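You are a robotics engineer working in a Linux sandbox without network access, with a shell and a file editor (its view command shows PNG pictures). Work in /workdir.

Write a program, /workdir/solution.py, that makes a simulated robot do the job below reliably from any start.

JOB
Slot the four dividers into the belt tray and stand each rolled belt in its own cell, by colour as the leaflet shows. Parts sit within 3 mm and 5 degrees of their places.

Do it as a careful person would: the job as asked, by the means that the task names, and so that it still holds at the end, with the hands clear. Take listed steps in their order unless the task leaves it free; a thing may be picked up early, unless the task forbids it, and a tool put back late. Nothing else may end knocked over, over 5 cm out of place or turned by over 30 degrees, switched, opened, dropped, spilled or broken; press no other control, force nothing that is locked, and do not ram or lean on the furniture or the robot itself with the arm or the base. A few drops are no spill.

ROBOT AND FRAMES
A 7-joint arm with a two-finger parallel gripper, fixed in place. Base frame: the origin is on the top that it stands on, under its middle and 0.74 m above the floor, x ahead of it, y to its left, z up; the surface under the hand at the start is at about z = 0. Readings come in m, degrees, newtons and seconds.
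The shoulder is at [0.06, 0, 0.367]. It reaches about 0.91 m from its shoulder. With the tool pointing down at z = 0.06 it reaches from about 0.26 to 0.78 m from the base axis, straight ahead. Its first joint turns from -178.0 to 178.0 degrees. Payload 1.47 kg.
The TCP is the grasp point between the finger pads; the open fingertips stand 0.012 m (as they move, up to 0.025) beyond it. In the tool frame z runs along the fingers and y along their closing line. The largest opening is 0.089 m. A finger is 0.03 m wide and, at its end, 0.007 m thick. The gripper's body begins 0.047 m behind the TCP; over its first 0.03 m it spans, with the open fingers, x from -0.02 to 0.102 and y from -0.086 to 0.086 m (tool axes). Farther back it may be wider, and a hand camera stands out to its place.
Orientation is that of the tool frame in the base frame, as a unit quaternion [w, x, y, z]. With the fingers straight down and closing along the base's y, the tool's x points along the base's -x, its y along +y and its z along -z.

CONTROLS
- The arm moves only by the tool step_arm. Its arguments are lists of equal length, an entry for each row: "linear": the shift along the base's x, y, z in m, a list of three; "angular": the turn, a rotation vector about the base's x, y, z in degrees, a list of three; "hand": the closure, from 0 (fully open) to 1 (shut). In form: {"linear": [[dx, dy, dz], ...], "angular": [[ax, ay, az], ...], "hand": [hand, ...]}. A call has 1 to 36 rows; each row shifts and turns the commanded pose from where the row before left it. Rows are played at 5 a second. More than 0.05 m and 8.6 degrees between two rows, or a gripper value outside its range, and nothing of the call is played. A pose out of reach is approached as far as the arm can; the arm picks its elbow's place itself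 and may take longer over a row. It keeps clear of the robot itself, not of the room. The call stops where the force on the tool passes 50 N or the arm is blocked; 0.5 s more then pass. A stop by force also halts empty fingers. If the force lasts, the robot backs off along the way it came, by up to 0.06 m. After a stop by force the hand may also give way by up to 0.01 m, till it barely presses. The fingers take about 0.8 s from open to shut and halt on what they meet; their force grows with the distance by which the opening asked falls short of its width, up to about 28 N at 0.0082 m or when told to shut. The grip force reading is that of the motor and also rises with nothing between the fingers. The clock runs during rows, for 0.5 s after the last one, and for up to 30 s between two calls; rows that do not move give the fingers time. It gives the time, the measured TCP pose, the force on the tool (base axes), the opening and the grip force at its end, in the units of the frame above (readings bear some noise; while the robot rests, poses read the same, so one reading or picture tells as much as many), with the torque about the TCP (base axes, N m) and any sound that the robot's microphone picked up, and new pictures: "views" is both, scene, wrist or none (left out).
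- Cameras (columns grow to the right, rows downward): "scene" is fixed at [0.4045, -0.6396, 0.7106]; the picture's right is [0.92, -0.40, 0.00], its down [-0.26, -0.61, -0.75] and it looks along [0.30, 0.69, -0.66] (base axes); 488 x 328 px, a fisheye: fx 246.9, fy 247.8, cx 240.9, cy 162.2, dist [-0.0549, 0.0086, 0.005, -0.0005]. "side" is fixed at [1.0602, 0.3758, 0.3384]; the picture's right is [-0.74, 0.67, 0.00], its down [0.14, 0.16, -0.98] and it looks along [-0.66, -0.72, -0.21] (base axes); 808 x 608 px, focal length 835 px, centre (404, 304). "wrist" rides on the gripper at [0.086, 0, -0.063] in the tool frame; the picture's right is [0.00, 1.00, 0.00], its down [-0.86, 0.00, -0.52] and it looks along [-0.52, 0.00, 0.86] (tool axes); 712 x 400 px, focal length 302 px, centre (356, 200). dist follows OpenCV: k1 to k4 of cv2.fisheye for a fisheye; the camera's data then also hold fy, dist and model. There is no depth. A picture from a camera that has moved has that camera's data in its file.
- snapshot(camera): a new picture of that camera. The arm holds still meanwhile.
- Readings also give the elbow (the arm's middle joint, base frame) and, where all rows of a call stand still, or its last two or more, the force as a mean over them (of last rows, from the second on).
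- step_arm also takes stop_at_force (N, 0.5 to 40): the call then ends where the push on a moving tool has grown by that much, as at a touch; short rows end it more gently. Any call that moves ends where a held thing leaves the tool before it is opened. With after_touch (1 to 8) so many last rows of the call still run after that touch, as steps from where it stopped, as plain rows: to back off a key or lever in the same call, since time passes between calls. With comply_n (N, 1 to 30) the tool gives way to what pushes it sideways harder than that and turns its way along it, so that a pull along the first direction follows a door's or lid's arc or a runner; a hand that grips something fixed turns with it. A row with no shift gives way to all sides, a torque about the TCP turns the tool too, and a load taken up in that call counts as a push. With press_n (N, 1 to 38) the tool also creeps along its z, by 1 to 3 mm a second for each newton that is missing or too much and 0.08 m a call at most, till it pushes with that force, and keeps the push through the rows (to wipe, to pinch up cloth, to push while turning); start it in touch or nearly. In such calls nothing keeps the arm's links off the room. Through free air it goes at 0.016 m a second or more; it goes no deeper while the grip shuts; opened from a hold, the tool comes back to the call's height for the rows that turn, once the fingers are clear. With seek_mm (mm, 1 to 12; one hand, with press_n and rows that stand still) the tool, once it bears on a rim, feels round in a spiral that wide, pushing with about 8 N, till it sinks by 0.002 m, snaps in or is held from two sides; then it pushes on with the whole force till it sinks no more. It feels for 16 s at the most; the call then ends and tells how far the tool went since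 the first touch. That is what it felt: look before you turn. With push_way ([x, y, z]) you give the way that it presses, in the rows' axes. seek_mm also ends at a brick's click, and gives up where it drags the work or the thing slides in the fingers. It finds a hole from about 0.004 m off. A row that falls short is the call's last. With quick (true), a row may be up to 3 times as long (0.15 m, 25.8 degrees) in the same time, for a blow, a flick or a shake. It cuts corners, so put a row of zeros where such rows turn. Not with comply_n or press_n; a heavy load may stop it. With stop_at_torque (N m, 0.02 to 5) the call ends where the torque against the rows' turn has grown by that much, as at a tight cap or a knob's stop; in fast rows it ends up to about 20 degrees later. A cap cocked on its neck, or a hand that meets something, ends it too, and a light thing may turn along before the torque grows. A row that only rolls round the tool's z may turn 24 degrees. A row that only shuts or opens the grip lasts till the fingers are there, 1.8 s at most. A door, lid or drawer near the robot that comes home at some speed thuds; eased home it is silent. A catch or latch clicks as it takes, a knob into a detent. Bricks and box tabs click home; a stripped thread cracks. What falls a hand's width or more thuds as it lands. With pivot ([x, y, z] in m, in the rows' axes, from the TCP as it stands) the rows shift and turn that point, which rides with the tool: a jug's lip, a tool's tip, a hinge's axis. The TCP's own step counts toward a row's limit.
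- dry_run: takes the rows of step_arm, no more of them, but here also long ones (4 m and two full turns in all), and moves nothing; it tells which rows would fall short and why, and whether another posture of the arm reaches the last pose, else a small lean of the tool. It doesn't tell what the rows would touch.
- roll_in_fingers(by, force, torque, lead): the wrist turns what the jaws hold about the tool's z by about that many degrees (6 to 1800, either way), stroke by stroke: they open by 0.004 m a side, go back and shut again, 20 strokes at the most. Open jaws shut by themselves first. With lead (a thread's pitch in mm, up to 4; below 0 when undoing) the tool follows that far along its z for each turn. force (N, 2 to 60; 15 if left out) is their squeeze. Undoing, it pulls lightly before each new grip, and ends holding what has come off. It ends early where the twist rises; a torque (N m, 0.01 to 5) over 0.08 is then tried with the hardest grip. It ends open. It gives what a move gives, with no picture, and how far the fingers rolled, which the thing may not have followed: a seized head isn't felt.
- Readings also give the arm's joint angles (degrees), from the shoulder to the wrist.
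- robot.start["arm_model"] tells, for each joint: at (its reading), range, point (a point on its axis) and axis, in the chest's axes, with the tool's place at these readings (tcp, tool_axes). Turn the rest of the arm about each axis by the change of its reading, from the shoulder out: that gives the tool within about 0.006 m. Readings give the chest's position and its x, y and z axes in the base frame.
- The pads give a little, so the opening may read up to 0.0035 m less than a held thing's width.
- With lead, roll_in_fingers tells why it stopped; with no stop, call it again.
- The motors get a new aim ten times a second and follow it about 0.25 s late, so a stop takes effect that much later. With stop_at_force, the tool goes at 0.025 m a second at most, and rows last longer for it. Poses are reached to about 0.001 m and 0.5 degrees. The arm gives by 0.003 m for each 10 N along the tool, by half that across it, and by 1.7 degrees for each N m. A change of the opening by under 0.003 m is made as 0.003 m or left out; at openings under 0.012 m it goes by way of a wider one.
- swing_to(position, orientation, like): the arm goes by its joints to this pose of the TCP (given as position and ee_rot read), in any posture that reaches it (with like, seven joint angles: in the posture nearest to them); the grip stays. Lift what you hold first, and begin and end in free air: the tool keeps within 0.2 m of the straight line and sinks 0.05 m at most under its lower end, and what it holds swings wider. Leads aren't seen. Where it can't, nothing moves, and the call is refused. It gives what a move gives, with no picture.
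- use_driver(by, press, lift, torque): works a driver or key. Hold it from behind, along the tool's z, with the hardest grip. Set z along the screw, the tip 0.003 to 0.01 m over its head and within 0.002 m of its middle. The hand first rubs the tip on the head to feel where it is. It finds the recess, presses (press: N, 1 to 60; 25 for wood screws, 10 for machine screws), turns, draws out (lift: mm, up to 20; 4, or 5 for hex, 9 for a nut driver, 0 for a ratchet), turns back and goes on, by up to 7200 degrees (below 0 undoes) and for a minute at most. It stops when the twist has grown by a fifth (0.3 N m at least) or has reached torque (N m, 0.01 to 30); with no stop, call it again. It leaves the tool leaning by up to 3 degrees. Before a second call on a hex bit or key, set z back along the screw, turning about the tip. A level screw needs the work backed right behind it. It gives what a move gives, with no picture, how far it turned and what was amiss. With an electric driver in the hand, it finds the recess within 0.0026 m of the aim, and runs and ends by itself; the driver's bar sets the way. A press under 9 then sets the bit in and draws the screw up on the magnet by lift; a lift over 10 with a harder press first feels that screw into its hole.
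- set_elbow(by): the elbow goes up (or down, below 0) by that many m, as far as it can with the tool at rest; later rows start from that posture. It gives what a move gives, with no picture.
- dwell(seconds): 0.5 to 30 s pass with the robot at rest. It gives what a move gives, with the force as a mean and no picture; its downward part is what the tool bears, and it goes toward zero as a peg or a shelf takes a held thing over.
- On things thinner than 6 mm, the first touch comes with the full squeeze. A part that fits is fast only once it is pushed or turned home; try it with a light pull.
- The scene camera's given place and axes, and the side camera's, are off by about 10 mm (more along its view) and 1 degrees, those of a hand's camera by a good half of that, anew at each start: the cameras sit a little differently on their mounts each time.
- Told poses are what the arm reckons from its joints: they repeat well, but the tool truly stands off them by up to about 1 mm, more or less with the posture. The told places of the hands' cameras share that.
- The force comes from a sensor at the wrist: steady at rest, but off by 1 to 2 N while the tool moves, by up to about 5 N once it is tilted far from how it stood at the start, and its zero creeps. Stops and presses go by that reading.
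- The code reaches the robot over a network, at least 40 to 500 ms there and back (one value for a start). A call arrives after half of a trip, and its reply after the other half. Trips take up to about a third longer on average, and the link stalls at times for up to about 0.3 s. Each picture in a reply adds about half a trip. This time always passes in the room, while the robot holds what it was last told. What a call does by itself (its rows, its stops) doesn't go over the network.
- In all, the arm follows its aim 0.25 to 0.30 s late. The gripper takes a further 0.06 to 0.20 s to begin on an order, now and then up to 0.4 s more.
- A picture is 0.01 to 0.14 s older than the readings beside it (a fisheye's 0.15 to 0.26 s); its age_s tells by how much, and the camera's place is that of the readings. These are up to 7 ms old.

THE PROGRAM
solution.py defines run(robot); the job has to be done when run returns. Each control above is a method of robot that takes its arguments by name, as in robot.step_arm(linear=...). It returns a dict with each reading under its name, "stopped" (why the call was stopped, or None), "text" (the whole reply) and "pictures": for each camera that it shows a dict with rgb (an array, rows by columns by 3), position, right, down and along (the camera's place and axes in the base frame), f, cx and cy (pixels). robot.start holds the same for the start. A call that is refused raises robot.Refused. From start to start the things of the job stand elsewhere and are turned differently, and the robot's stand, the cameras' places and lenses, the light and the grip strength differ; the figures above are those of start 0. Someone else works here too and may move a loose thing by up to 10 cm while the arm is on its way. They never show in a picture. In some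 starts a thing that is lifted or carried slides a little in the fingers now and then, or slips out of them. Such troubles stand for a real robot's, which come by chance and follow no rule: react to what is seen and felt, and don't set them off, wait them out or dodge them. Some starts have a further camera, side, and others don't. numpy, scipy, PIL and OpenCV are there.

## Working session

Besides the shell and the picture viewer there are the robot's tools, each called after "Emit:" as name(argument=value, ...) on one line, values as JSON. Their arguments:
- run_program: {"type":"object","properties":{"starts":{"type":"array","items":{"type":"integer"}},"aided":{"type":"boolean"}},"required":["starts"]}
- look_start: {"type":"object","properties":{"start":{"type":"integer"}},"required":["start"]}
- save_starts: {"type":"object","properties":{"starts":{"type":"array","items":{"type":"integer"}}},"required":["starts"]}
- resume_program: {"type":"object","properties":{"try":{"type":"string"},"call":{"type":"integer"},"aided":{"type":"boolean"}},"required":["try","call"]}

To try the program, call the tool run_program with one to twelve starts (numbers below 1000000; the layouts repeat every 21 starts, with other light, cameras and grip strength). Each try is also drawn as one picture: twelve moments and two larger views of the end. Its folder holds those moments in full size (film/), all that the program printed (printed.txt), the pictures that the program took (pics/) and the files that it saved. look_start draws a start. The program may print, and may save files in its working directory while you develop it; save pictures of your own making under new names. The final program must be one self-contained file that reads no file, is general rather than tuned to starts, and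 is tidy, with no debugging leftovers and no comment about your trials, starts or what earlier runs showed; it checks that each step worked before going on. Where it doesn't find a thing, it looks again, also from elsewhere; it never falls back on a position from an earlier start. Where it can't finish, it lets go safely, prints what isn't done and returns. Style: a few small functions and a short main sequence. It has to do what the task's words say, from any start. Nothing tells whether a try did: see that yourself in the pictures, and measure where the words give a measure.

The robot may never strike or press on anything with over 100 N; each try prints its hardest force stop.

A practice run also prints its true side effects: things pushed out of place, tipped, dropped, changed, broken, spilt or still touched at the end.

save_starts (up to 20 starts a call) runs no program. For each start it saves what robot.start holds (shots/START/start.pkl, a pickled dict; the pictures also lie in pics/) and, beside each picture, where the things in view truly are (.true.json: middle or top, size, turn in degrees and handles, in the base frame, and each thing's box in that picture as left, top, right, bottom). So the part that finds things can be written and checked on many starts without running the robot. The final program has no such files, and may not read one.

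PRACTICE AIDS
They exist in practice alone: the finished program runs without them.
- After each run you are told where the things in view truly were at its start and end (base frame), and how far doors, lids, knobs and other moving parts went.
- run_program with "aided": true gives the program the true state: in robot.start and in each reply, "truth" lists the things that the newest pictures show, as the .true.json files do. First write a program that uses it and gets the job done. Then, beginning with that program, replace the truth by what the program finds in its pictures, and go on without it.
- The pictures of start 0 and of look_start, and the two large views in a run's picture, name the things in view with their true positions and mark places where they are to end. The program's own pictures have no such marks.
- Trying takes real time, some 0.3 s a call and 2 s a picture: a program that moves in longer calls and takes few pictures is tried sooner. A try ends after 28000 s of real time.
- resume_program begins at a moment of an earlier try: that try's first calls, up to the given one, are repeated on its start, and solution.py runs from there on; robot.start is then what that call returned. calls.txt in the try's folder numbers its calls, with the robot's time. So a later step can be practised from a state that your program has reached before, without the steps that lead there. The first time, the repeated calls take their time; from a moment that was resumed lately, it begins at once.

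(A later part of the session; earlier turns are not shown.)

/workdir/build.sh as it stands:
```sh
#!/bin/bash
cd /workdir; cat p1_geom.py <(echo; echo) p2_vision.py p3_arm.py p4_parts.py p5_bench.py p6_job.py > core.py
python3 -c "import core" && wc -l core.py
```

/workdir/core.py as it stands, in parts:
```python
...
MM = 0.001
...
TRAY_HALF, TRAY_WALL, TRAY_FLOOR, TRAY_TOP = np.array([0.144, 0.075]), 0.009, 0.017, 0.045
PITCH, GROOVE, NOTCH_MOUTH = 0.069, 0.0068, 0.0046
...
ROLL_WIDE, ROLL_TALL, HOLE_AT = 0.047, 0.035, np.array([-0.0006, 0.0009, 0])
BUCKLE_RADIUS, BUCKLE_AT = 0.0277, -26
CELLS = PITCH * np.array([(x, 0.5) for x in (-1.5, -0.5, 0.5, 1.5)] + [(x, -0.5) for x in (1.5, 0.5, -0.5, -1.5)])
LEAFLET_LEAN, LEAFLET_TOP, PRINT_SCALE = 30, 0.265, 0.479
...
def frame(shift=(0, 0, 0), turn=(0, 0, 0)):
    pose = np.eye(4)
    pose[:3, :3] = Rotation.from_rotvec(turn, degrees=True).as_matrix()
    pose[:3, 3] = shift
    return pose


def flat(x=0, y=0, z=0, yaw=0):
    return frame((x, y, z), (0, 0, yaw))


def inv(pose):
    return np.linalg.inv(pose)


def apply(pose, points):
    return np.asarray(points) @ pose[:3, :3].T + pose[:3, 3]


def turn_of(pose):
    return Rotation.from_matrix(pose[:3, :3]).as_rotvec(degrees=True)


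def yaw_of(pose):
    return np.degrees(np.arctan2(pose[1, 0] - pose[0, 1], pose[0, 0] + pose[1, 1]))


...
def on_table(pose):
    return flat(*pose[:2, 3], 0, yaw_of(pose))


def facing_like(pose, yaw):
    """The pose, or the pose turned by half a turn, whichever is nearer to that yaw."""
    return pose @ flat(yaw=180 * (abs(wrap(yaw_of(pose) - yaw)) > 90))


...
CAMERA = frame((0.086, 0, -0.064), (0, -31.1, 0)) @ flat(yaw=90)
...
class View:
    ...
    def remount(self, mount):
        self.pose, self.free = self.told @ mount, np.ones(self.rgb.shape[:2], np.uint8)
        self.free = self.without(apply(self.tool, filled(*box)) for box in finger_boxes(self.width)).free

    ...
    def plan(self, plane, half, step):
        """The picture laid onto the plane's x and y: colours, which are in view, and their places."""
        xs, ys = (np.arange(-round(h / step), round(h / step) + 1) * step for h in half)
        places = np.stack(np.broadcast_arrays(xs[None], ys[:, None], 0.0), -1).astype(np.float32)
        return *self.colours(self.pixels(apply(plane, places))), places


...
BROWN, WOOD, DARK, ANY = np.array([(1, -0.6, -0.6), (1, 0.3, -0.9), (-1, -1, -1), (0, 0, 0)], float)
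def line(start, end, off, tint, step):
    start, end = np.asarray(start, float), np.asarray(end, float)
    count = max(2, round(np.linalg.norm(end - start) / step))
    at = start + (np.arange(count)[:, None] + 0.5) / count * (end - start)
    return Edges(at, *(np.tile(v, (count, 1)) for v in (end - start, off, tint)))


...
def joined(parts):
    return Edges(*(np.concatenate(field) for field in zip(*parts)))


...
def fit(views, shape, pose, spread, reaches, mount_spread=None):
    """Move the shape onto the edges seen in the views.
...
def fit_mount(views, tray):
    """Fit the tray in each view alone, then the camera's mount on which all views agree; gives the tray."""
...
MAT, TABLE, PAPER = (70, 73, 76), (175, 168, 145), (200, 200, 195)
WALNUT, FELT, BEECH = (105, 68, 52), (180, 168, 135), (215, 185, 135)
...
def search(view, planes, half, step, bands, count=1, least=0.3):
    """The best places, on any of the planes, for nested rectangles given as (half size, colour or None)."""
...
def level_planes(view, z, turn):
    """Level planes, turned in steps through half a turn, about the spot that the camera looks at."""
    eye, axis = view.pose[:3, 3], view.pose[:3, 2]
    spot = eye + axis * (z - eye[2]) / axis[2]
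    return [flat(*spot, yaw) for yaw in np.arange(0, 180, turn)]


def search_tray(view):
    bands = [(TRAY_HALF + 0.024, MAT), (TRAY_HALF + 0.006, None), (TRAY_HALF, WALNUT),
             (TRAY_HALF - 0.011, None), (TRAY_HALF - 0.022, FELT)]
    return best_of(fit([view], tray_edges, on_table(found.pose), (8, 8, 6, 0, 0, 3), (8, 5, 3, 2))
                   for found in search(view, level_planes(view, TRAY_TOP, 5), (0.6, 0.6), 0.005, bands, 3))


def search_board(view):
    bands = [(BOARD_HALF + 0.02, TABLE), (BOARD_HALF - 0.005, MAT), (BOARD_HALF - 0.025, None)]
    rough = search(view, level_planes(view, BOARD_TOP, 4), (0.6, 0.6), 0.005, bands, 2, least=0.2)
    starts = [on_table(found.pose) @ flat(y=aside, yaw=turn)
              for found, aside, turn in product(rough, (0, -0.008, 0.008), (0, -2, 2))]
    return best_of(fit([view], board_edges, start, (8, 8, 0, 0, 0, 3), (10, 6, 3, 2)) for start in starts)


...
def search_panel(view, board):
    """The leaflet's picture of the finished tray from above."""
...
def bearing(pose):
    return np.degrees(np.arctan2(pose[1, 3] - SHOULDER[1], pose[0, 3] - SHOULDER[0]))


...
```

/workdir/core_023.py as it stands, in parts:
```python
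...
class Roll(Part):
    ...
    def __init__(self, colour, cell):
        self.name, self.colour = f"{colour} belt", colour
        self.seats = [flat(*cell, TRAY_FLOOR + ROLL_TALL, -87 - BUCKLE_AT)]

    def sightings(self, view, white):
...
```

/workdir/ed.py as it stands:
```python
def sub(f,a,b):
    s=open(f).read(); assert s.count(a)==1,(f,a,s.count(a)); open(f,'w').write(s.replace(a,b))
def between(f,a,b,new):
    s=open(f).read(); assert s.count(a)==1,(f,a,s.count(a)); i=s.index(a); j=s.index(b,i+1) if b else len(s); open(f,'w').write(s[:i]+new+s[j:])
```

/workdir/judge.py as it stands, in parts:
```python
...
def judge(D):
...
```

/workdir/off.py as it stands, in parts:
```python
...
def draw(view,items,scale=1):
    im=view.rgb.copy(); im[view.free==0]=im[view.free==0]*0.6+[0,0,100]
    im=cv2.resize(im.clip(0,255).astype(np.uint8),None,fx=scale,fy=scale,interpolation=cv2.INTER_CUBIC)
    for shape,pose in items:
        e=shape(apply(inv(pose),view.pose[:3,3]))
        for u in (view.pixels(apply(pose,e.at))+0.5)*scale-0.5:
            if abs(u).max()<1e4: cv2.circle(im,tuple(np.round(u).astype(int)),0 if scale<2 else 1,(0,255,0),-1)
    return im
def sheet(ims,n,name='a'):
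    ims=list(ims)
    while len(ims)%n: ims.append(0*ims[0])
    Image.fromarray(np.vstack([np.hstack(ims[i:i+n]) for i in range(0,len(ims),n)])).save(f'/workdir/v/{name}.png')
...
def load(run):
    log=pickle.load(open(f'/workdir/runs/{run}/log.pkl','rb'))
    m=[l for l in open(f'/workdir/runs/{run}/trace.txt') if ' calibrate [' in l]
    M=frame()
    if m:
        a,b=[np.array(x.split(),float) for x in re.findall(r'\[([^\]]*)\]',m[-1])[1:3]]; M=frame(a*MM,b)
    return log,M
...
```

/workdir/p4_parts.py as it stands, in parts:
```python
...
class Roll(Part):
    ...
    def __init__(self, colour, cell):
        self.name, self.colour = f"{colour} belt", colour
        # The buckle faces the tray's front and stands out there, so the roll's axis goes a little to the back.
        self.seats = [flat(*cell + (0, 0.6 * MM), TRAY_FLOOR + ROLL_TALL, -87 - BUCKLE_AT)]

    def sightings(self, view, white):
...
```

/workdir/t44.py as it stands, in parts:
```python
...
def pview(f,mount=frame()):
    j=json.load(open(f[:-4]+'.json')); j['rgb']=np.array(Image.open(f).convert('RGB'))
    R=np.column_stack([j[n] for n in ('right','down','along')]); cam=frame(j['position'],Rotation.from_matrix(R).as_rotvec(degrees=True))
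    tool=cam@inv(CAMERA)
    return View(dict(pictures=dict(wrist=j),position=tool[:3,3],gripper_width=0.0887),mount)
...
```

Emit:
run_program(starts=[609,610,611,612,613,614,615,616,617,618,619,620])

```text
start 609: the program ran to its end; ended at 771 s after 384 calls; force stops 0; side effects: none; picture: runs/026_start609/film.png
truly, at the start (base frame, m): long divider middle [0.42, -0.395, 0.025], turned 180.0 degrees; short divider middle [0.61, -0.345, 0.025], turned -90.0 degrees; short divider middle [0.66, -0.345, 0.025], turned -90.0 degrees; short divider middle [0.71, -0.345, 0.025], turned -90.0 degrees; purple belt roll middle [0.215, -0.288, 0.029], turned 120.0 degrees; brown belt roll middle [0.715, -0.181, 0.029], turned 24.0 degrees; red belt roll middle [0.238, -0.387, 0.029], turned -169.0 degrees; yellow belt roll middle [0.181, -0.198, 0.029], turned 97.0 degrees; blue belt roll middle [0.611, -0.168, 0.029], turned -173.0 degrees; green belt roll middle [0.105, -0.299, 0.029], turned 130.0 degrees; white belt roll middle [0.135, -0.398, 0.029], turned -110.0 degrees; leaflet middle [0.42, -0.535, 0.133], turned 180.0 degrees; belt tray middle [0.42, -0.255, 0.028], turned 180.0 degrees; belt board middle [0.42, -0.29, 0.01], turned 180.0 degrees
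truly, at the end (base frame, m): long divider middle [0.421, -0.255, 0.031], turned 180.0 degrees; short divider middle [0.49, -0.255, 0.031], turned 90.0 degrees; short divider middle [0.421, -0.256, 0.031], turned -90.0 degrees; short divider middle [0.352, -0.255, 0.031], turned -90.0 degrees; purple belt roll middle [0.525, -0.288, 0.035], turned 119.0 degrees; brown belt roll middle [0.457, -0.289, 0.035], turned 120.0 degrees; red belt roll middle [0.387, -0.288, 0.035], turned 118.0 degrees; yellow belt roll middle [0.318, -0.288, 0.035], turned 119.0 degrees; blue belt roll middle [0.524, -0.22, 0.035], turned 119.0 degrees; green belt roll middle [0.455, -0.219, 0.035], turned 115.0 degrees; white belt roll middle [0.386, -0.219, 0.035], turned 119.0 degrees; belt tray middle [0.421, -0.255, 0.028], turned 180.0 degrees; belt board middle [0.42, -0.29, 0.01], turned 180.0 degrees; leaflet middle [0.42, -0.535, 0.133], turned 180.0 degrees
Going on, as the white belt slipped out.
Going on, as the green belt slipped out.

start 610: the program ran to its end; ended at 498 s after 313 calls; force stops 0; side effects: none; picture: runs/026_start610/film.png
truly, at the start (base frame, m): long divider middle [0.395, 0.37, 0.025], turned -90.0 degrees; short divider middle [0.345, 0.56, 0.025], turned 0.0 degrees; short divider middle [0.345, 0.61, 0.025], turned 0.0 degrees; short divider middle [0.345, 0.66, 0.025], turned 0.0 degrees; purple belt roll middle [0.282, 0.159, 0.029], turned 121.0 degrees; brown belt roll middle [0.208, 0.654, 0.029], turned -125.0 degrees; red belt roll middle [0.373, 0.155, 0.029], turned 177.0 degrees; yellow belt roll middle [0.198, 0.131, 0.029], turned -173.0 degrees; blue belt roll middle [0.171, 0.569, 0.029], turned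 -2.0 degrees; green belt roll middle [0.267, 0.07, 0.029], turned -173.0 degrees; white belt roll middle [0.378, 0.085, 0.029], turned -168.0 degrees; belt tray middle [0.255, 0.37, 0.028], turned -90.0 degrees; belt board middle [0.29, 0.37, 0.01], turned -90.0 degrees; leaflet middle [0.535, 0.37, 0.133], turned -90.0 degrees
truly, at the end (base frame, m): long divider middle [0.255, 0.37, 0.031], turned -90.0 degrees; short divider middle [0.255, 0.439, 0.031], turned 0.0 degrees; short divider middle [0.255, 0.37, 0.031], turned 0.0 degrees; short divider middle [0.255, 0.301, 0.031], turned 0.0 degrees; purple belt roll middle [0.288, 0.473, 0.035], turned -150.0 degrees; brown belt roll middle [0.288, 0.404, 0.035], turned -151.0 degrees; red belt roll middle [0.288, 0.336, 0.035], turned -150.0 degrees; yellow belt roll middle [0.288, 0.267, 0.035], turned -151.0 degrees; blue belt roll middle [0.218, 0.474, 0.035], turned -151.0 degrees; green belt roll middle [0.219, 0.405, 0.035], turned -150.0 degrees; white belt roll middle [0.219, 0.336, 0.035], turned -151.0 degrees; belt tray middle [0.255, 0.37, 0.028], turned -90.0 degrees; belt board middle [0.29, 0.37, 0.01], turned -90.0 degrees; leaflet middle [0.535, 0.37, 0.133], turned -90.0 degrees

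start 611: the program ran to its end; ended at 754 s after 440 calls; force stops 0; side effects: none; picture: runs/026_start611/film.png
truly, at the start (base frame, m): long divider middle [0.42, -0.395, 0.025], turned 180.0 degrees; short divider middle [0.61, -0.345, 0.025], turned -90.0 degrees; short divider middle [0.66, -0.345, 0.025], turned -90.0 degrees; short divider middle [0.71, -0.345, 0.025], turned -90.0 degrees; purple belt roll middle [0.215, -0.288, 0.029], turned 120.0 degrees; brown belt roll middle [0.721, -0.132, 0.025], turned -77.0 degrees; red belt roll middle [0.22, -0.378, 0.029], turned 114.0 degrees; yellow belt roll middle [0.181, -0.198, 0.029], turned 97.0 degrees; blue belt roll middle [0.619, -0.203, 0.029], turned 132.0 degrees; green belt roll middle [0.103, -0.248, 0.029], turned 97.0 degrees; white belt roll middle [0.147, -0.367, 0.029], turned -103.0 degrees
truly, at the end (base frame, m): long divider middle [0.42, -0.255, 0.031], turned -180.0 degrees; short divider middle [0.49, -0.255, 0.031], turned 90.0 degrees; short divider middle [0.421, -0.255, 0.031], turned -90.0 degrees; short divider middle [0.351, -0.255, 0.031], turned -90.0 degrees; purple belt roll middle [0.524, -0.288, 0.035], turned 120.0 degrees; brown belt roll middle [0.455, -0.289, 0.035], turned 120.0 degrees; red belt roll middle [0.386, -0.288, 0.035], turned 119.0 degrees; yellow belt roll middle [0.317, -0.289, 0.035], turned 119.0 degrees; blue belt roll middle [0.524, -0.219, 0.035], turned 120.0 degrees; green belt roll middle [0.454, -0.219, 0.035], turned 117.0 degrees; white belt roll middle [0.386, -0.22, 0.035], turned 118.0 degrees; belt tray middle [0.42, -0.255, 0.028], turned -180.0 degrees; belt board middle [0.42, -0.29, 0.01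], turned 180.0 degrees; leaflet middle [0.471, -0.536, 0.133], turned -180.0 degrees
Going on, as the middle short divider slipped out.
Going on, as the brown belt slipped out.
Going on, as the brown belt isn't in its place yet.
Going on, as the white belt slipped out.

start 612: the program ran to its end; ended at 656 s after 366 calls; force stops 0; side effects: none; picture: runs/026_start612/film.png
truly, at the start (base frame, m): long divider middle [0.576, 0.018, 0.025], turned -135.0 degrees; short divider middle [0.675, 0.188, 0.025], turned -45.0 degrees; short divider middle [0.711, 0.223, 0.025], turned -45.0 degrees; short divider middle [0.746, 0.258, 0.025], turned -45.0 degrees; purple belt roll middle [0.356, -0.052, 0.029], turned 165.0 degrees; brown belt roll middle [0.601, 0.409, 0.026], turned -124.0 degrees; red belt roll middle [0.423, -0.112, 0.029], turned 159.0 degrees; yellow belt roll middle [0.268, -0.012, 0.029], turned 142.0 degrees; blue belt roll middle [0.581, 0.295, 0.029], turned 177.0 degrees; green belt roll middle [0.295, -0.112, 0.029], turned -175.0 degrees; white belt roll middle [0.366, -0.208, 0.029], turned -92.0 degrees; belt tray middle [0.477, 0.117, 0.028], turned -135.0 degrees; belt board middle [0.502, 0.092, 0.01], turned -135.0 degrees
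truly, at the end (base frame, m): long divider middle [0.477, 0.117, 0.031], turned -135.0 degrees; short divider middle [0.527, 0.166, 0.031], turned 135.0 degrees; short divider middle [0.477, 0.117, 0.031], turned 135.0 degrees; short divider middle [0.428, 0.068, 0.031], turned -45.0 degrees; purple belt roll middle [0.575, 0.166, 0.035], turned 163.0 degrees; brown belt roll middle [0.525, 0.117, 0.035], turned 166.0 degrees; red belt roll middle [0.477, 0.069, 0.035], turned 165.0 degrees; yellow belt roll middle [0.429, 0.02, 0.035], turned 164.0 degrees; blue belt roll middle [0.525, 0.215, 0.035], turned 165.0 degrees; green belt roll middle [0.476, 0.166, 0.035], turned 163.0 degrees; white belt roll middle [0.427, 0.118, 0.035], turned 163.0 degrees; belt tray middle [0.477, 0.117, 0.028], turned -135.0 degrees; belt board middle [0.502, 0.092, 0.01], turned -135.0 degrees; leaflet middle [0.675, -0.081, 0.133], turned -135.0 degrees
Going on, as the white belt has moved.
Going on, as the white belt slipped out.

start 613: the program ran to its end; ended at 529 s after 342 calls; force stops 0; side effects: none; picture: runs/026_start613/film.png
truly, at the start (base frame, m): long divider middle [0.395, 0.42, 0.025], turned -90.0 degrees; short divider middle [0.345, 0.61, 0.025], turned 0.0 degrees; short divider middle [0.345, 0.66, 0.025], turned 0.0 degrees; short divider middle [0.345, 0.71, 0.025], turned 0.0 degrees; purple belt roll middle [0.306, 0.216, 0.029], turned 132.0 degrees; brown belt roll middle [0.2, 0.729, 0.029], turned -179.0 degrees; red belt roll middle [0.39, 0.237, 0.029], turned 97.0 degrees; yellow belt roll middle [0.198, 0.181, 0.029], turned -173.0 degrees; blue belt roll middle [0.136, 0.616, 0.026], turned 28.0 degrees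; green belt roll middle [0.288, 0.129, 0.029], turned -130.0 degrees; white belt roll middle [0.378, 0.135, 0.029], turned -168.0 degrees; belt tray middle [0.255, 0.42, 0.028], turned -90.0 degrees; belt board middle [0.29, 0.42, 0.01], turned -90.0 degrees
truly, at the end (base frame, m): long divider middle [0.256, 0.42, 0.031], turned -90.0 degrees; short divider middle [0.255, 0.489, 0.031], turned 0.0 degrees; short divider middle [0.256, 0.42, 0.031], turned 0.0 degrees; short divider middle [0.256, 0.351, 0.031], turned 0.0 degrees; purple belt roll middle [0.289, 0.524, 0.035], turned -150.0 degrees; brown belt roll middle [0.289, 0.455, 0.035], turned -153.0 degrees; red belt roll middle [0.288, 0.385, 0.035], turned -154.0 degrees; yellow belt roll middle [0.29, 0.316, 0.035], turned -150.0 degrees; blue belt roll middle [0.22, 0.523, 0.035], turned -153.0 degrees; green belt roll middle [0.22, 0.454, 0.035], turned -148.0 degrees; white belt roll middle [0.219, 0.385, 0.035], turned -153.0 degrees; belt tray middle [0.256, 0.42, 0.028], turned -90.0 degrees; belt board middle [0.29, 0.42, 0.01], turned -90.0 degrees; leaflet middle [0.543, 0.416, 0.133], turned -92.0 degrees
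Going on, as the brown belt isn't in its place yet.

start 614: the program ran to its end; ended at 691 s after 416 calls; force stops 0; side effects: none; picture: runs/026_start614/film.png
truly, at the start (base frame, m): long divider middle [0.395, 0.42, 0.025], turned -90.0 degrees; short divider middle [0.345, 0.61, 0.025], turned 0.0 degrees; short divider middle [0.345, 0.66, 0.025], turned 0.0 degrees; short divider middle [0.345, 0.71, 0.025], turned 0.0 degrees; purple belt roll middle [0.282, 0.2, 0.029], turned 32.0 degrees; brown belt roll middle [0.196, 0.713, 0.029], turned -22.0 degrees; red belt roll middle [0.396, 0.211, 0.029], turned 92.0 degrees; yellow belt roll middle [0.198, 0.181, 0.029], turned -173.0 degrees; blue belt roll middle [0.154, 0.628, 0.029], turned 98.0 degrees; green belt roll middle [0.275, 0.114, 0.029], turned 52.0 degrees; white belt roll middle [0.368, 0.11, 0.029], turned -104.0 degrees; belt tray middle [0.255, 0.42, 0.028], turned -90.0 degrees; belt board middle [0.29, 0.42, 0.01], turned -90.0 degrees
truly, at the end (base frame, m): long divider middle [0.255, 0.42, 0.031], turned -90.0 degrees; short divider middle [0.255, 0.489, 0.031], turned 0.0 degrees; short divider middle [0.255, 0.42, 0.031], turned 0.0 degrees; short divider middle [0.256, 0.351, 0.031], turned 0.0 degrees; purple belt roll middle [0.289, 0.523, 0.035], turned -153.0 degrees; brown belt roll middle [0.29, 0.454, 0.035], turned -153.0 degrees; red belt roll middle [0.29, 0.386, 0.035], turned -149.0 degrees; yellow belt roll middle [0.29, 0.317, 0.035], turned -153.0 degrees; blue belt roll middle [0.22, 0.523, 0.035], turned -150.0 degrees; green belt roll middle [0.22, 0.455, 0.035], turned -151.0 degrees; white belt roll middle [0.221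, 0.385, 0.035], turned -150.0 degrees; belt tray middle [0.255, 0.42, 0.028], turned -90.0 degrees; belt board middle [0.29, 0.42, 0.01], turned -90.0 degrees; leaflet middle [0.539, 0.414, 0.133], turned -89.0 degrees
Going on, as the red belt has moved.
Going on, as the yellow belt isn't in its place yet.

start 615: the program ran to its end; ended at 615 s after 329 calls; force stops 0; side effects: none; picture: runs/026_start615/film.png
truly, at the start (base frame, m): long divider middle [0.395, 0.37, 0.025], turned -90.0 degrees; short divider middle [0.345, 0.56, 0.025], turned 0.0 degrees; short divider middle [0.345, 0.61, 0.025], turned 0.0 degrees; short divider middle [0.345, 0.66, 0.025], turned 0.0 degrees; purple belt roll middle [0.288, 0.165, 0.029], turned -150.0 degrees; brown belt roll middle [0.208, 0.654, 0.029], turned -125.0 degrees; red belt roll middle [0.379, 0.151, 0.029], turned 11.0 degrees; yellow belt roll middle [0.198, 0.131, 0.029], turned -173.0 degrees; blue belt roll middle [0.203, 0.569, 0.029], turned -138.0 degrees; green belt roll middle [0.288, 0.079, 0.029], turned -130.0 degrees; white belt roll middle [0.378, 0.059, 0.029], turned 89.0 degrees; leaflet middle [0.535, 0.37, 0.133], turned -90.0 degrees; belt tray middle [0.255, 0.37, 0.028], turned -90.0 degrees; belt board middle [0.29, 0.37, 0.01], turned -90.0 degrees
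truly, at the end (base frame, m): long divider middle [0.255, 0.37, 0.031], turned -90.0 degrees; short divider middle [0.255, 0.44, 0.031], turned 0.0 degrees; short divider middle [0.255, 0.371, 0.031], turned 0.0 degrees; short divider middle [0.255, 0.302, 0.031], turned 0.0 degrees; purple belt roll middle [0.289, 0.474, 0.035], turned -151.0 degrees; brown belt roll middle [0.288, 0.405, 0.035], turned -151.0 degrees; red belt roll middle [0.289, 0.336, 0.035], turned -151.0 degrees; yellow belt roll middle [0.289, 0.268, 0.035], turned -151.0 degrees; blue belt roll middle [0.219, 0.474, 0.035], turned -151.0 degrees; green belt roll middle [0.22, 0.406, 0.035], turned -149.0 degrees; white belt roll middle [0.218, 0.336, 0.035], turned -154.0 degrees; belt tray middle [0.255, 0.37, 0.028], turned -90.0 degrees; belt board middle [0.29, 0.37, 0.01], turned -90.0 degrees; leaflet middle [0.535, 0.37, 0.133], turned -90.0 degrees
Going on, as the fingers missed the green belt.

start 616: the program ran to its end; ended at 873 s after 436 calls; force stops 0; side effects: none; picture: runs/026_start616/film.png
truly, at the start (base frame, m): long divider middle [0.395, 0.32, 0.025], turned -90.0 degrees; short divider middle [0.345, 0.51, 0.025], turned 0.0 degrees; short divider middle [0.345, 0.56, 0.025], turned 0.0 degrees; short divider middle [0.345, 0.61, 0.025], turned 0.0 degrees; purple belt roll middle [0.288, 0.115, 0.029], turned -150.0 degrees; brown belt roll middle [0.184, 0.623, 0.029], turned 148.0 degrees; red belt roll middle [0.378, 0.12, 0.029], turned -156.0 degrees; yellow belt roll middle [0.198, 0.081, 0.029], turned -173.0 degrees; blue belt roll middle [0.169, 0.516, 0.029], turned 31.0 degrees; green belt roll middle [0.277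, 0.03, 0.029], turned -76.0 degrees; white belt roll middle [0.378, 0.035, 0.029], turned -168.0 degrees; leaflet middle [0.535, 0.32, 0.133], turned -90.0 degrees; belt board middle [0.29, 0.32, 0.01], turned -90.0 degrees; belt tray middle [0.255, 0.32, 0.028], turned -90.0 degrees
truly, at the end (base frame, m): long divider middle [0.256, 0.32, 0.031], turned -90.0 degrees; short divider middle [0.256, 0.389, 0.031], turned 0.0 degrees; short divider middle [0.256, 0.32, 0.031], turned 0.0 degrees; short divider middle [0.256, 0.251, 0.031], turned 0.0 degrees; purple belt roll middle [0.289, 0.423, 0.035], turned -150.0 degrees; brown belt roll middle [0.288, 0.355, 0.035], turned -151.0 degrees; red belt roll middle [0.288, 0.286, 0.035], turned -151.0 degrees; yellow belt roll middle [0.288, 0.217, 0.035], turned -153.0 degrees; blue belt roll middle [0.219, 0.424, 0.035], turned -151.0 degrees; green belt roll middle [0.22, 0.355, 0.035], turned -152.0 degrees; white belt roll middle [0.22, 0.285, 0.035], turned -152.0 degrees; belt tray middle [0.255, 0.32, 0.028], turned -90.0 degrees; belt board middle [0.29, 0.32, 0.01], turned -90.0 degrees; leaflet middle [0.535, 0.32, 0.133], turned -90.0 degrees
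Going on, as the views of the tray don't agree.
Going on, as the long divider doesn't go in.
Going on, as the yellow belt isn't in its place yet.
Going on, as the fingers missed the green belt.

start 617: the program ran to its end; ended at 980 s after 459 calls; force stops 0; side effects: none; picture: runs/026_start617/film.png
truly, at the start (base frame, m): long divider middle [0.395, 0.42, 0.025], turned -90.0 degrees; short divider middle [0.345, 0.61, 0.025], turned 0.0 degrees; short divider middle [0.345, 0.66, 0.025], turned 0.0 degrees; short divider middle [0.345, 0.71, 0.025], turned 0.0 degrees; purple belt roll middle [0.288, 0.215, 0.029], turned -150.0 degrees; brown belt roll middle [0.147, 0.68, 0.029], turned -93.0 degrees; red belt roll middle [0.389, 0.208, 0.029], turned -122.0 degrees; yellow belt roll middle [0.198, 0.181, 0.029], turned -173.0 degrees; blue belt roll middle [0.135, 0.607, 0.026], turned 19.0 degrees; green belt roll middle [0.225, 0.101, 0.029], turned -72.0 degrees; white belt roll middle [0.306, 0.135, 0.029], turned -20.0 degrees; belt tray middle [0.255, 0.42, 0.028], turned -90.0 degrees; belt board middle [0.29, 0.42, 0.01], turned -90.0 degrees; leaflet middle [0.535, 0.42, 0.133], turned -90.0 degrees
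truly, at the end (base frame, m): long divider middle [0.255, 0.42, 0.031], turned -90.0 degrees; short divider middle [0.255, 0.489, 0.031], turned 0.0 degrees; short divider middle [0.255, 0.42, 0.031], turned 0.0 degrees; short divider middle [0.255, 0.351, 0.031], turned 0.0 degrees; purple belt roll middle [0.288, 0.523, 0.035], turned -154.0 degrees; brown belt roll middle [0.289, 0.455, 0.035], turned -151.0 degrees; red belt roll middle [0.287, 0.386, 0.035], turned -153.0 degrees; yellow belt roll middle [0.288, 0.318, 0.035], turned -148.0 degrees; blue belt roll middle [0.22, 0.523, 0.035], turned -150.0 degrees; green belt roll middle [0.219, 0.455, 0.035], turned -149.0 degrees; white belt roll middle [0.219, 0.386, 0.035], turned -151.0 degrees; belt tray middle [0.255, 0.42, 0.028], turned -90.0 degrees; belt board middle [0.29, 0.42, 0.01], turned -90.0 degrees; leaflet middle [0.535, 0.42, 0.133], turned -90.0 degrees
Going on, as the left short divider slipped out.
Going on, as the fingers missed the purple belt.
Going on, as the purple belt isn't in its place yet.
Going on, as the white belt slipped out.

start 618: the program ran to its end; ended at 560 s after 323 calls; force stops 0; side effects: none; picture: runs/026_start618/film.png
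truly, at the start (base frame, m): long divider middle [0.576, 0.018, 0.025], turned -135.0 degrees; short divider middle [0.675, 0.188, 0.025], turned -45.0 degrees; short divider middle [0.711, 0.223, 0.025], turned -45.0 degrees; short divider middle [0.746, 0.258, 0.025], turned -45.0 degrees; purple belt roll middle [0.357, -0.03, 0.029], turned 29.0 degrees; brown belt roll middle [0.638, 0.371, 0.029], turned 6.0 degrees; red belt roll middle [0.423, -0.112, 0.029], turned 159.0 degrees; yellow belt roll middle [0.268, -0.012, 0.029], turned 142.0 degrees; blue belt roll middle [0.581, 0.295, 0.029], turned 177.0 degrees; green belt roll middle [0.234, -0.09, 0.029], turned -64.0 degrees; white belt roll middle [0.363, -0.171, 0.029], turned 148.0 degrees; belt tray middle [0.477, 0.117, 0.028], turned -135.0 degrees; belt board middle [0.502, 0.092, 0.01], turned -135.0 degrees; leaflet middle [0.675, -0.081, 0.133], turned -135.0 degrees
truly, at the end (base frame, m): long divider middle [0.477, 0.117, 0.031], turned -135.0 degrees; short divider middle [0.527, 0.165, 0.031], turned 135.0 degrees; short divider middle [0.478, 0.117, 0.031], turned 135.0 degrees; short divider middle [0.428, 0.068, 0.031], turned -45.0 degrees; purple belt roll middle [0.574, 0.166, 0.035], turned 164.0 degrees; brown belt roll middle [0.525, 0.117, 0.035], turned 164.0 degrees; red belt roll middle [0.476, 0.069, 0.035], turned 164.0 degrees; yellow belt roll middle [0.428, 0.019, 0.035], turned 163.0 degrees; blue belt roll middle [0.525, 0.214, 0.035], turned 164.0 degrees; green belt roll middle [0.477, 0.165, 0.035], turned 163.0 degrees; white belt roll middle [0.428, 0.117, 0.035], turned 163.0 degrees; belt tray middle [0.477, 0.117, 0.028], turned -135.0 degrees; belt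 board middle [0.502, 0.092, 0.01], turned -135.0 degrees; leaflet middle [0.675, -0.081, 0.133], turned -135.0 degrees

start 619: the program ran to its end; ended at 517 s after 318 calls; force stops 0; side effects: none; picture: runs/026_start619/film.png
truly, at the start (base frame, m): long divider middle [0.395, 0.42, 0.025], turned -90.0 degrees; short divider middle [0.345, 0.61, 0.025], turned 0.0 degrees; short divider middle [0.345, 0.66, 0.025], turned 0.0 degrees; short divider middle [0.345, 0.71, 0.025], turned 0.0 degrees; purple belt roll middle [0.288, 0.215, 0.029], turned -150.0 degrees; brown belt roll middle [0.208, 0.704, 0.029], turned -125.0 degrees; red belt roll middle [0.378, 0.22, 0.029], turned -156.0 degrees; yellow belt roll middle [0.198, 0.181, 0.029], turned -173.0 degrees; blue belt roll middle [0.18, 0.623, 0.029], turned 156.0 degrees; green belt roll middle [0.302, 0.122, 0.029], turned -158.0 degrees; white belt roll middle [0.389, 0.115, 0.029], turned -113.0 degrees; leaflet middle [0.543, 0.376, 0.133], turned -89.0 degrees; belt board middle [0.29, 0.42, 0.01], turned -90.0 degrees; belt tray middle [0.255, 0.42, 0.028], turned -90.0 degrees
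truly, at the end (base frame, m): long divider middle [0.255, 0.42, 0.031], turned -90.0 degrees; short divider middle [0.255, 0.489, 0.031], turned 0.0 degrees; short divider middle [0.256, 0.42, 0.031], turned 0.0 degrees; short divider middle [0.255, 0.351, 0.031], turned 0.0 degrees; purple belt roll middle [0.288, 0.523, 0.035], turned -151.0 degrees; brown belt roll middle [0.288, 0.455, 0.035], turned -151.0 degrees; red belt roll middle [0.288, 0.386, 0.035], turned -151.0 degrees; yellow belt roll middle [0.288, 0.317, 0.035], turned -151.0 degrees; blue belt roll middle [0.219, 0.524, 0.035], turned -151.0 degrees; green belt roll middle [0.22, 0.455, 0.035], turned -152.0 degrees; white belt roll middle [0.218, 0.385, 0.035], turned -151.0 degrees; belt tray middle [0.255, 0.42, 0.028], turned -90.0 degrees; belt board middle [0.29, 0.42, 0.01], turned -90.0 degrees; leaflet middle [0.543, 0.376, 0.133], turned -89.0 degrees

start 620: the program ran to its end; ended at 738 s after 473 calls; force stops 0; side effects: none; picture: runs/026_start620/film.png
truly, at the start (base frame, m): long divider middle [0.42, -0.395, 0.025], turned 180.0 degrees; short divider middle [0.61, -0.345, 0.025], turned -90.0 degrees; short divider middle [0.66, -0.345, 0.025], turned -90.0 degrees; short divider middle [0.71, -0.345, 0.025], turned -90.0 degrees; purple belt roll middle [0.215, -0.288, 0.029], turned 120.0 degrees; brown belt roll middle [0.733, -0.208, 0.029], turned -66.0 degrees; red belt roll middle [0.22, -0.378, 0.029], turned 114.0 degrees; yellow belt roll middle [0.181, -0.198, 0.029], turned 97.0 degrees; blue belt roll middle [0.619, -0.203, 0.029], turned 132.0 degrees; green belt roll middle [0.129, -0.288, 0.029], turned 140.0 degrees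; white belt roll middle [0.114, -0.403, 0.029], turned 123.0 degrees; belt tray middle [0.42, -0.255, 0.028], turned 180.0 degrees; belt board middle [0.42, -0.29, 0.01], turned 180.0 degrees; leaflet middle [0.42, -0.535, 0.133], turned 180.0 degrees
truly, at the end (base frame, m): long divider middle [0.421, -0.255, 0.031], turned -180.0 degrees; short divider middle [0.49, -0.255, 0.031], turned 90.0 degrees; short divider middle [0.421, -0.255, 0.031], turned -90.0 degrees; short divider middle [0.352, -0.256, 0.031], turned 90.0 degrees; purple belt roll middle [0.524, -0.288, 0.035], turned 119.0 degrees; brown belt roll middle [0.455, -0.288, 0.035], turned 119.0 degrees; red belt roll middle [0.387, -0.288, 0.035], turned 118.0 degrees; yellow belt roll middle [0.318, -0.287, 0.035], turned 119.0 degrees; blue belt roll middle [0.524, -0.219, 0.035], turned 119.0 degrees; green belt roll middle [0.454, -0.219, 0.035], turned 117.0 degrees; white belt roll middle [0.387, -0.218, 0.035], turned 117.0 degrees; belt tray middle [0.421, -0.255, 0.028], turned 180.0 degrees; belt board middle [0.42, -0.29, 0.01], turned 180.0 degrees; leaflet middle [0.42, -0.535, 0.133], turned 180.0 degrees
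Going on, as the right short divider doesn't go in.
Going on, as the white belt isn't in its place yet.
Going on, as the white belt isn't in its place yet.
```

```bash
cd /workdir && cat > judge3.py <<'E'
import io,contextlib
with contextlib.redirect_stdout(io.StringIO()): from judge import judge
D={609:"421 -255 180|421 -255 180|490 -255 90|421 -256 -90|352 -255 -90|525 -288 119|457 -289 120|387 -288 118|318 -288 119|524 -220 119|455 -219 115|386 -219 119",
610:"255 370 -90|255 370 -90|255 439 0|255 370 0|255 301 0|288 473 -150|288 404 -151|288 336 -150|288 267 -151|218 474 -151|219 405 -150|219 336 -151",
611:"420 -255 180|420 -255 180|490 -255 90|421 -255 -90|351 -255 -90|524 -288 120|455 -289 120|386 -288 119|317 -289 119|524 -219 120|454 -219 117|386 -220 118",
612:"477 117 -135|477 117 -135|527 166 135|477 117 135|428 68 -45|575 166 163|525 117 166|477 69 165|429 20 164|525 215 165|476 166 163|427 118 163",
613:"256 420 -90|256 420 -90|255 489 0|256 420 0|256 351 0|289 524 -150|289 455 -153|288 385 -154|290 316 -150|220 523 -153|220 454 -148|219 385 -153",
614:"255 420 -90|255 420 -90|255 489 0|255 420 0|256 351 0|289 523 -153|290 454 -153|290 386 -149|290 317 -153|220 523 -150|220 455 -151|221 385 -150",
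615:"255 370 -90|255 370 -90|255 440 0|255 371 0|255 302 0|289 474 -151|288 405 -151|289 336 -151|289 268 -151|219 474 -151|220 406 -149|218 336 -154",
616:"255 320 -90|256 320 -90|256 389 0|256 320 0|256 251 0|289 423 -150|288 355 -151|288 286 -151|288 217 -153|219 424 -151|220 355 -152|220 285 -152",
617:"255 420 -90|255 420 -90|255 489 0|255 420 0|255 351 0|288 523 -154|289 455 -151|287 386 -153|288 318 -148|220 523 -150|219 455 -149|219 386 -151",
618:"477 117 -135|477 117 -135|527 165 135|478 117 135|428 68 -45|574 166 164|525 117 164|476 69 164|428 19 163|525 214 164|477 165 163|428 117 163",
619:"255 420 -90|255 420 -90|255 489 0|256 420 0|255 351 0|288 523 -151|288 455 -151|288 386 -151|288 317 -151|219 524 -151|220 455 -152|218 385 -151",
620:"421 -255 180|421 -255 180|490 -255 90|421 -255 -90|352 -256 90|524 -288 119|455 -288 119|387 -288 118|318 -287 119|524 -219 119|454 -219 117|387 -218 117"}
judge(D)
E
python judge3.py
```

```text
609 div 1.0 mm  roll axis 2.8 mm  roll box-centre 1.6 mm  turn 4
610 div 0.0 mm  roll axis 1.3 mm  roll box-centre 2.5 mm  turn 1
611 div 1.0 mm  roll axis 2.1 mm  roll box-centre 1.6 mm  turn 2
612 div 1.2 mm  roll axis 2.9 mm  roll box-centre 1.6 mm  turn 2
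613 div 1.0 mm  roll axis 1.8 mm  roll box-centre 2.5 mm  turn 3
614 div 1.0 mm  roll axis 3.0 mm  roll box-centre 0.7 mm  turn 2
615 div 1.0 mm  roll axis 2.8 mm  roll box-centre 2.5 mm  turn 3
616 div 1.0 mm  roll axis 2.1 mm  roll box-centre 1.6 mm  turn 2
617 div 0.0 mm  roll axis 2.3 mm  roll box-centre 2.5 mm  turn 3
618 div 1.4 mm  roll axis 2.9 mm  roll box-centre 1.3 mm  turn 1
619 div 1.0 mm  roll axis 2.1 mm  roll box-centre 2.5 mm  turn 1
620 div 1.0 mm  roll axis 1.4 mm  roll box-centre 2.5 mm  turn 2
mean axis offset [-0.62  1.26] sd [0.62 0.77]
```

```bash
cd /workdir && cat > t47.py <<'E'
from t44 import *
O={**pickle.load(open('over0.pkl','rb')),**pickle.load(open('over1.pkl','rb'))}
res=[];ims=[]
for run,(ov,tray) in sorted(O.items())[:16]:
    mount=inv(ov.told)@ov.pose; board=search_board(ov).pose
    best=None
    for f in sorted(glob.glob(f'runs/{run}/pics/*_wrist.png'))[5:10]:
        v=pview(f,mount)
        for turn in (0,180):
            b=board@flat(yaw=turn)
            if apply(inv(b),v.pose[:3,3])[1]<0 or v.pose[2,2]<-0.93: continue
            p=search_panel(v,b)
            if p.quality>0.6 and (best is None or p.quality>best[0].quality): best=p,v
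    if best is None: continue
    p,v=best; printed=p.pose@np.diag([PRINT_SCALE]*3+[1])
    mid=joined([line((-0.13,s*0.003,0),(0.13,s*0.003,0),s*Y,ANY,0.002) for s in(-1,1)]+[line((x+s*0.003,-0.06,0),(x+s*0.003,0.06,0),s*X,ANY,0.002) for x in(-PITCH,0,PITCH) for s in(-1,1)])
    g=fit([v],lambda e:mid,printed,(3,3,0,0,0,1),(3,2,2,1.5)); printed=g.pose
    row=[]
    for cell in CELLS[[0,1,2,7,6,5]]:
        r=fit([v],roll_top_edges,printed@flat(*cell*1.02,0,-61),(3,3,0,0,0,3),(3,2,2,1.5,1.5))
        row.append(((inv(printed)@r.pose)[:2,3]-cell)*1000)
    row=np.array(row); res.append(row); ims.append(v.plan(printed,(0.155,0.085),0.0003)[0])
    print(run[-3:],'grid q%.2f'%g.quality,'far y',row[:3,1].round(1),'near y',row[3:,1].round(1),'mean y %.2f'%row[:,1].mean())
res=np.array(res); print('median per cell',np.median(res,0).round(2).tolist(),'mean y',np.median(res,0)[:,1].mean().round(2))
im=np.ascontiguousarray(np.mean(ims,0)[::-1].clip(0,255).astype(np.uint8))
for c in CELLS: cv2.drawMarker(im,(int(round(c[0]/0.0003+im.shape[1]//2)),int(round(-c[1]/0.0003+im.shape[0]//2))),(0,255,255),cv2.MARKER_CROSS,14,1)
sheet([im],1)
E
OMP_NUM_THREADS=1 python t47.py
```

```text
504 grid q0.65 far y [1.1 1.3 2. ] near y [0.5 0.9 0.3] mean y 1.01
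505 grid q0.47 far y [0.5 0.6 0.9] near y [-1.8 -1.9 -2.6] mean y -0.70
506 grid q0.51 far y [1.2 0.7 0.6] near y [-1.4 -1.1 -1.7] mean y -0.28
507 grid q0.73 far y [ 0.6 -0.4  0.6] near y [-0.3 -0.4 -2.4] mean y -0.40
508 grid q0.68 far y [1.8 1.9 0.9] near y [ 0.6  0.1 -1.7] mean y 0.62
509 grid q0.63 far y [0.9 0.5 0.7] near y [-0.7 -0.4 -2.1] mean y -0.19
510 grid q0.59 far y [0.7 0.8 1.3] near y [ 0.2  0.6 -0.4] mean y 0.55
511 grid q0.56 far y [ 0.7 -0.1 -0.8] near y [ 0.2 -0.4 -2.4] mean y -0.47
512 grid q0.51 far y [1.9 1.6 1. ] near y [-0.9 -1.2 -2.2] mean y 0.03
513 grid q0.60 far y [0.8 0.4 0.1] near y [ 0.   0.1 -1.7] mean y -0.05
514 grid q0.63 far y [ 0.7 -0.2 -0.8] near y [ 0.2 -0.2 -1.1] mean y -0.25
515 grid q0.71 far y [1.4 1.3 1.5] near y [ 0.3  0.4 -1.1] mean y 0.66
516 grid q0.78 far y [-0.  -0.1  0.1] near y [-1.  -0.6 -2.2] mean y -0.65
517 grid q0.59 far y [-0.8 -0.5  0.1] near y [-1.6 -0.9 -1.6] mean y -0.87
518 grid q0.65 far y [1.  0.7 0.5] near y [ 0.3  0.  -1.5] mean y 0.19
519 grid q0.69 far y [1.  1.1 1. ] near y [ 0.1 -0.5 -2.3] mean y 0.07
median per cell [[-1.34, 0.82], [-0.81, 0.64], [0.75, 0.65], [-1.62, 0.06], [-0.54, -0.38], [-0.07, -1.74]] mean y 0.01
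```

View /workdir/v/a.png

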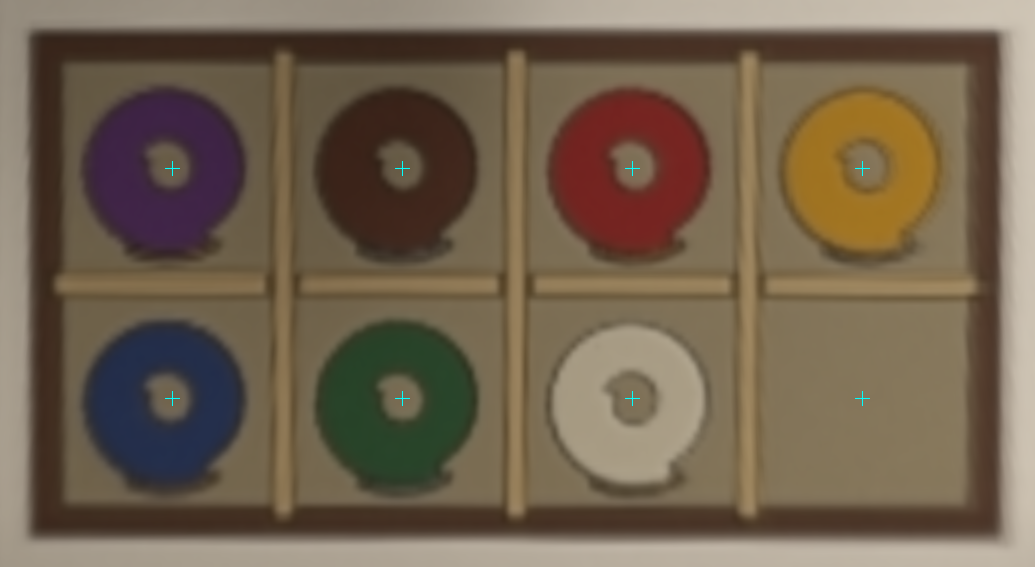

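```bash
cd /workdir && python - <<'E'
from ed import *
sub('p4_parts.py','''        # The buckle faces the tray's front and stands out there, so the roll's axis goes a little to the back.
        self.seats = [flat(*cell + (0, 0.6 * MM), TRAY_FLOOR + ROLL_TALL, -87 - BUCKLE_AT)]
''','''        self.seats = [flat(*cell, TRAY_FLOOR + ROLL_TALL, -87 - BUCKLE_AT)]
''')
E
./build.sh
cat > t48.py <<'E'
from t44 import *
run='026_start616'; fs=sorted(glob.glob(f'runs/{run}/pics/*_wrist.png'))[1:13]; print([os.path.basename(f)[:3] for f in fs])
ims=[];i=0
for attempt in range(2):
    while True:
        t=search_tray(pview(fs[i])); i+=1
        if t.quality>0.55: break
    print('search',fs[i-1][-13:-10],'q%.2f'%t.quality,(t.pose[:3,3]*1000).round(1),round(yaw_of(t.pose),1))
    vs=[pview(f) for f in fs[i:i+4]]; i+=4
    found=fit_mount(vs,facing_like(on_table(t.pose),bearing(t.pose)-90)); m=inv(vs[0].told)@vs[0].pose
    print(' fit q%.2f'%found.quality,(found.pose[:3,3]*1000).round(1),'mount',(m[:3,3]*1000).round(1),turn_of(m).round(2),'per view',[round(fit([v],tray_edges,found.pose,(.1,.1,0,0,0,0),(2,)).quality,2) for v in vs])
    if attempt==0: ims=[draw(v,[(tray_edges,found.pose)]) for v in vs]
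sheet(ims,2)
E
OMP_NUM_THREADS=1 python t48.py
```

```text
1513 core.py
['002', '006', '011', '016', '021', '025', '029', '034', '040', '045', '050', '055']
search 002 q0.85 [260.2 316.2  -1. ] 90.7
 fit q0.90 [255.9 319.7   0. ] mount [-2.4  3.9 -2.6] [-0.31  0.15  0.76] per view [0.88, 0.87, 0.91, 0.94]
search 025 q0.92 [260.4 325.8  -4.2] 90.6
 fit q0.91 [256.1 319.9   0. ] mount [-2.4  3.7 -2.6] [-0.34  0.19  0.57] per view [0.93, 0.93, 0.9, 0.9]
```

```bash
cd /workdir && cat > t49.py <<'E'
from t44 import *
import json
# the told camera's place in the tool frame, from the start picture and the start's commanded hand
run='026_start616'; fs=sorted(glob.glob(f'runs/{run}/pics/*_wrist.png'))[1:13]
def shifted(f,d):
    v=pview(f); v.tool=v.tool@frame(d); v.told=v.tool@CAMERA; v.remount(frame()); return v
rng=np.random.default_rng(int(sys.argv[1]))
for k in range(14):
    d=rng.normal(0,0.004,3)
    t=search_tray(shifted(fs[0],d)); vs=[shifted(f,d) for f in fs[1:5]]
    found=fit_mount(vs,facing_like(on_table(t.pose),bearing(t.pose)-90)); m=inv(vs[0].told)@vs[0].pose
    print('d',(d*1000).round(0),'q%.2f'%found.quality,(found.pose[:2,3]*1000).round(1),'mount',(m[:3,3]*1000).round(1),turn_of(m).round(1),flush=True)
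E
(OMP_NUM_THREADS=1 python t49.py 0 > o0.txt 2>&1 &  OMP_NUM_THREADS=1 python t49.py 1 > o1.txt 2>&1; wait); cat o0.txt o1.txt | sort -t q -k2 | head -8; cat o0.txt o1.txt | wc -l
```

```text
d [ 0. -2.  1.] q0.33 [187.6 388.3] mount [ 1.5  5.4 -4.2] [-0.4  0.  -0.5]
d [1. 3. 1.] q0.33 [187.7 388.3] mount [-5.2  6.1 -3.7] [-0.4  0.2 -0.1]
d [-2. -7.  1.] q0.34 [187.3 388.7] mount [ 4.4  2.3 -4.4] [-0.4  0.2  0.5]
d [-4. -1. -1.] q0.34 [187.3 388.7] mount [-1.2 -0.  -4.4] [-0.4  0.1  0.5]
d [-3. -1.  0.] q0.35 [187.3 388.6] mount [-1.1  1.1 -4.4] [-0.4  0.2  0.5]
d [2. 1. 1.] q0.35 [187.3 388.7] mount [-3.   6.3 -2.9] [-0.4  0.1  0.5]
d [-11.  -8.  -1.] q0.89 [255.9 319.6] mount [ 5.1 -5.8 -7.6] [-0.3  0.1  0.8]
d [-9. -1. -5.] q0.89 [255.9 319.7] mount [-1.6 -6.7 -3.1] [-0.3  0.2  0.8]
28
```

```bash
cd /workdir && cat > t50.py <<'E'
from t44 import *
run='026_start616'; fs=sorted(glob.glob(f'runs/{run}/pics/*_wrist.png'))[1:13]
def shifted(f,d):
    v=pview(f); v.tool=v.tool@frame(d); v.told=v.tool@CAMERA; v.remount(frame()); return v
bands = [(TRAY_HALF + 0.024, MAT), (TRAY_HALF + 0.006, None), (TRAY_HALF, WALNUT),(TRAY_HALF - 0.011, None), (TRAY_HALF - 0.022, FELT)]
for d in ((0,-2,1),(1,3,1),(2,1,1),(0,0,0)):
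    v=shifted(fs[0],np.array(d)*MM); t=search_tray(v); print(d,'search q%.2f'%t.quality,(t.pose[:3,3]*1000).round(1),round(yaw_of(t.pose),1),'bearing %.1f'%bearing(t.pose),'facing',round(yaw_of(facing_like(on_table(t.pose),bearing(t.pose)-90)),1))
    for c in search(v, level_planes(v, TRAY_TOP, 5), (0.6, 0.6), 0.005, bands, 3):
        f=fit([v], tray_edges, on_table(c.pose), (8, 8, 6, 0, 0, 3), (8, 5, 3, 2)); print('    cand %.2f'%c.quality,(c.pose[:2,3]*1000).round(),round(yaw_of(c.pose)),'-> q%.2f'%f.quality,(f.pose[:3,3]*1000).round())
sheet([draw(v,[(tray_edges,t.pose)])],1)
E
OMP_NUM_THREADS=1 python t50.py
```

```text
(0, -2, 1) search q0.82 [192.8 383.1   2.2] 0.5 bearing 70.9 facing 0.5
    cand 0.55 [270. 306.] 90 -> q0.61 [261. 309.  -2.]
    cand 0.42 [330. -89.] 0 -> q0.28 [328. -79.   1.]
    cand 0.38 [200. 376.] 0 -> q0.82 [193. 383.   2.]
(1, 3, 1) search q0.82 [194.2 378.3   2.4] 0.5 bearing 70.5 facing 0.5
    cand 0.55 [272. 301.] 90 -> q0.63 [262. 304.  -1.]
    cand 0.42 [332. -94.] 0 -> q0.28 [329. -84.   1.]
    cand 0.38 [202. 371.] 0 -> q0.82 [194. 378.   2.]
(2, 1, 1) search q0.85 [262.6 315.5  -1.1] 90.7 bearing 57.3 facing -89.3
    cand 0.55 [272. 309.] 90 -> q0.85 [263. 315.  -1.]
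    cand 0.42 [327. -91.] 0 -> q0.28 [328. -82.  -1.]
    cand 0.39 [202. 374.] 0 -> q0.83 [195. 381.   3.]
(0, 0, 0) search q0.85 [260.2 316.2  -1. ] 90.7 bearing 57.7 facing -89.3
    cand 0.55 [270. 309.] 90 -> q0.85 [260. 316.  -1.]
    cand 0.42 [325. -91.] 0 -> q0.28 [326. -82.  -1.]
    cand 0.39 [200. 374.] 0 -> q0.83 [192. 381.   3.]
```

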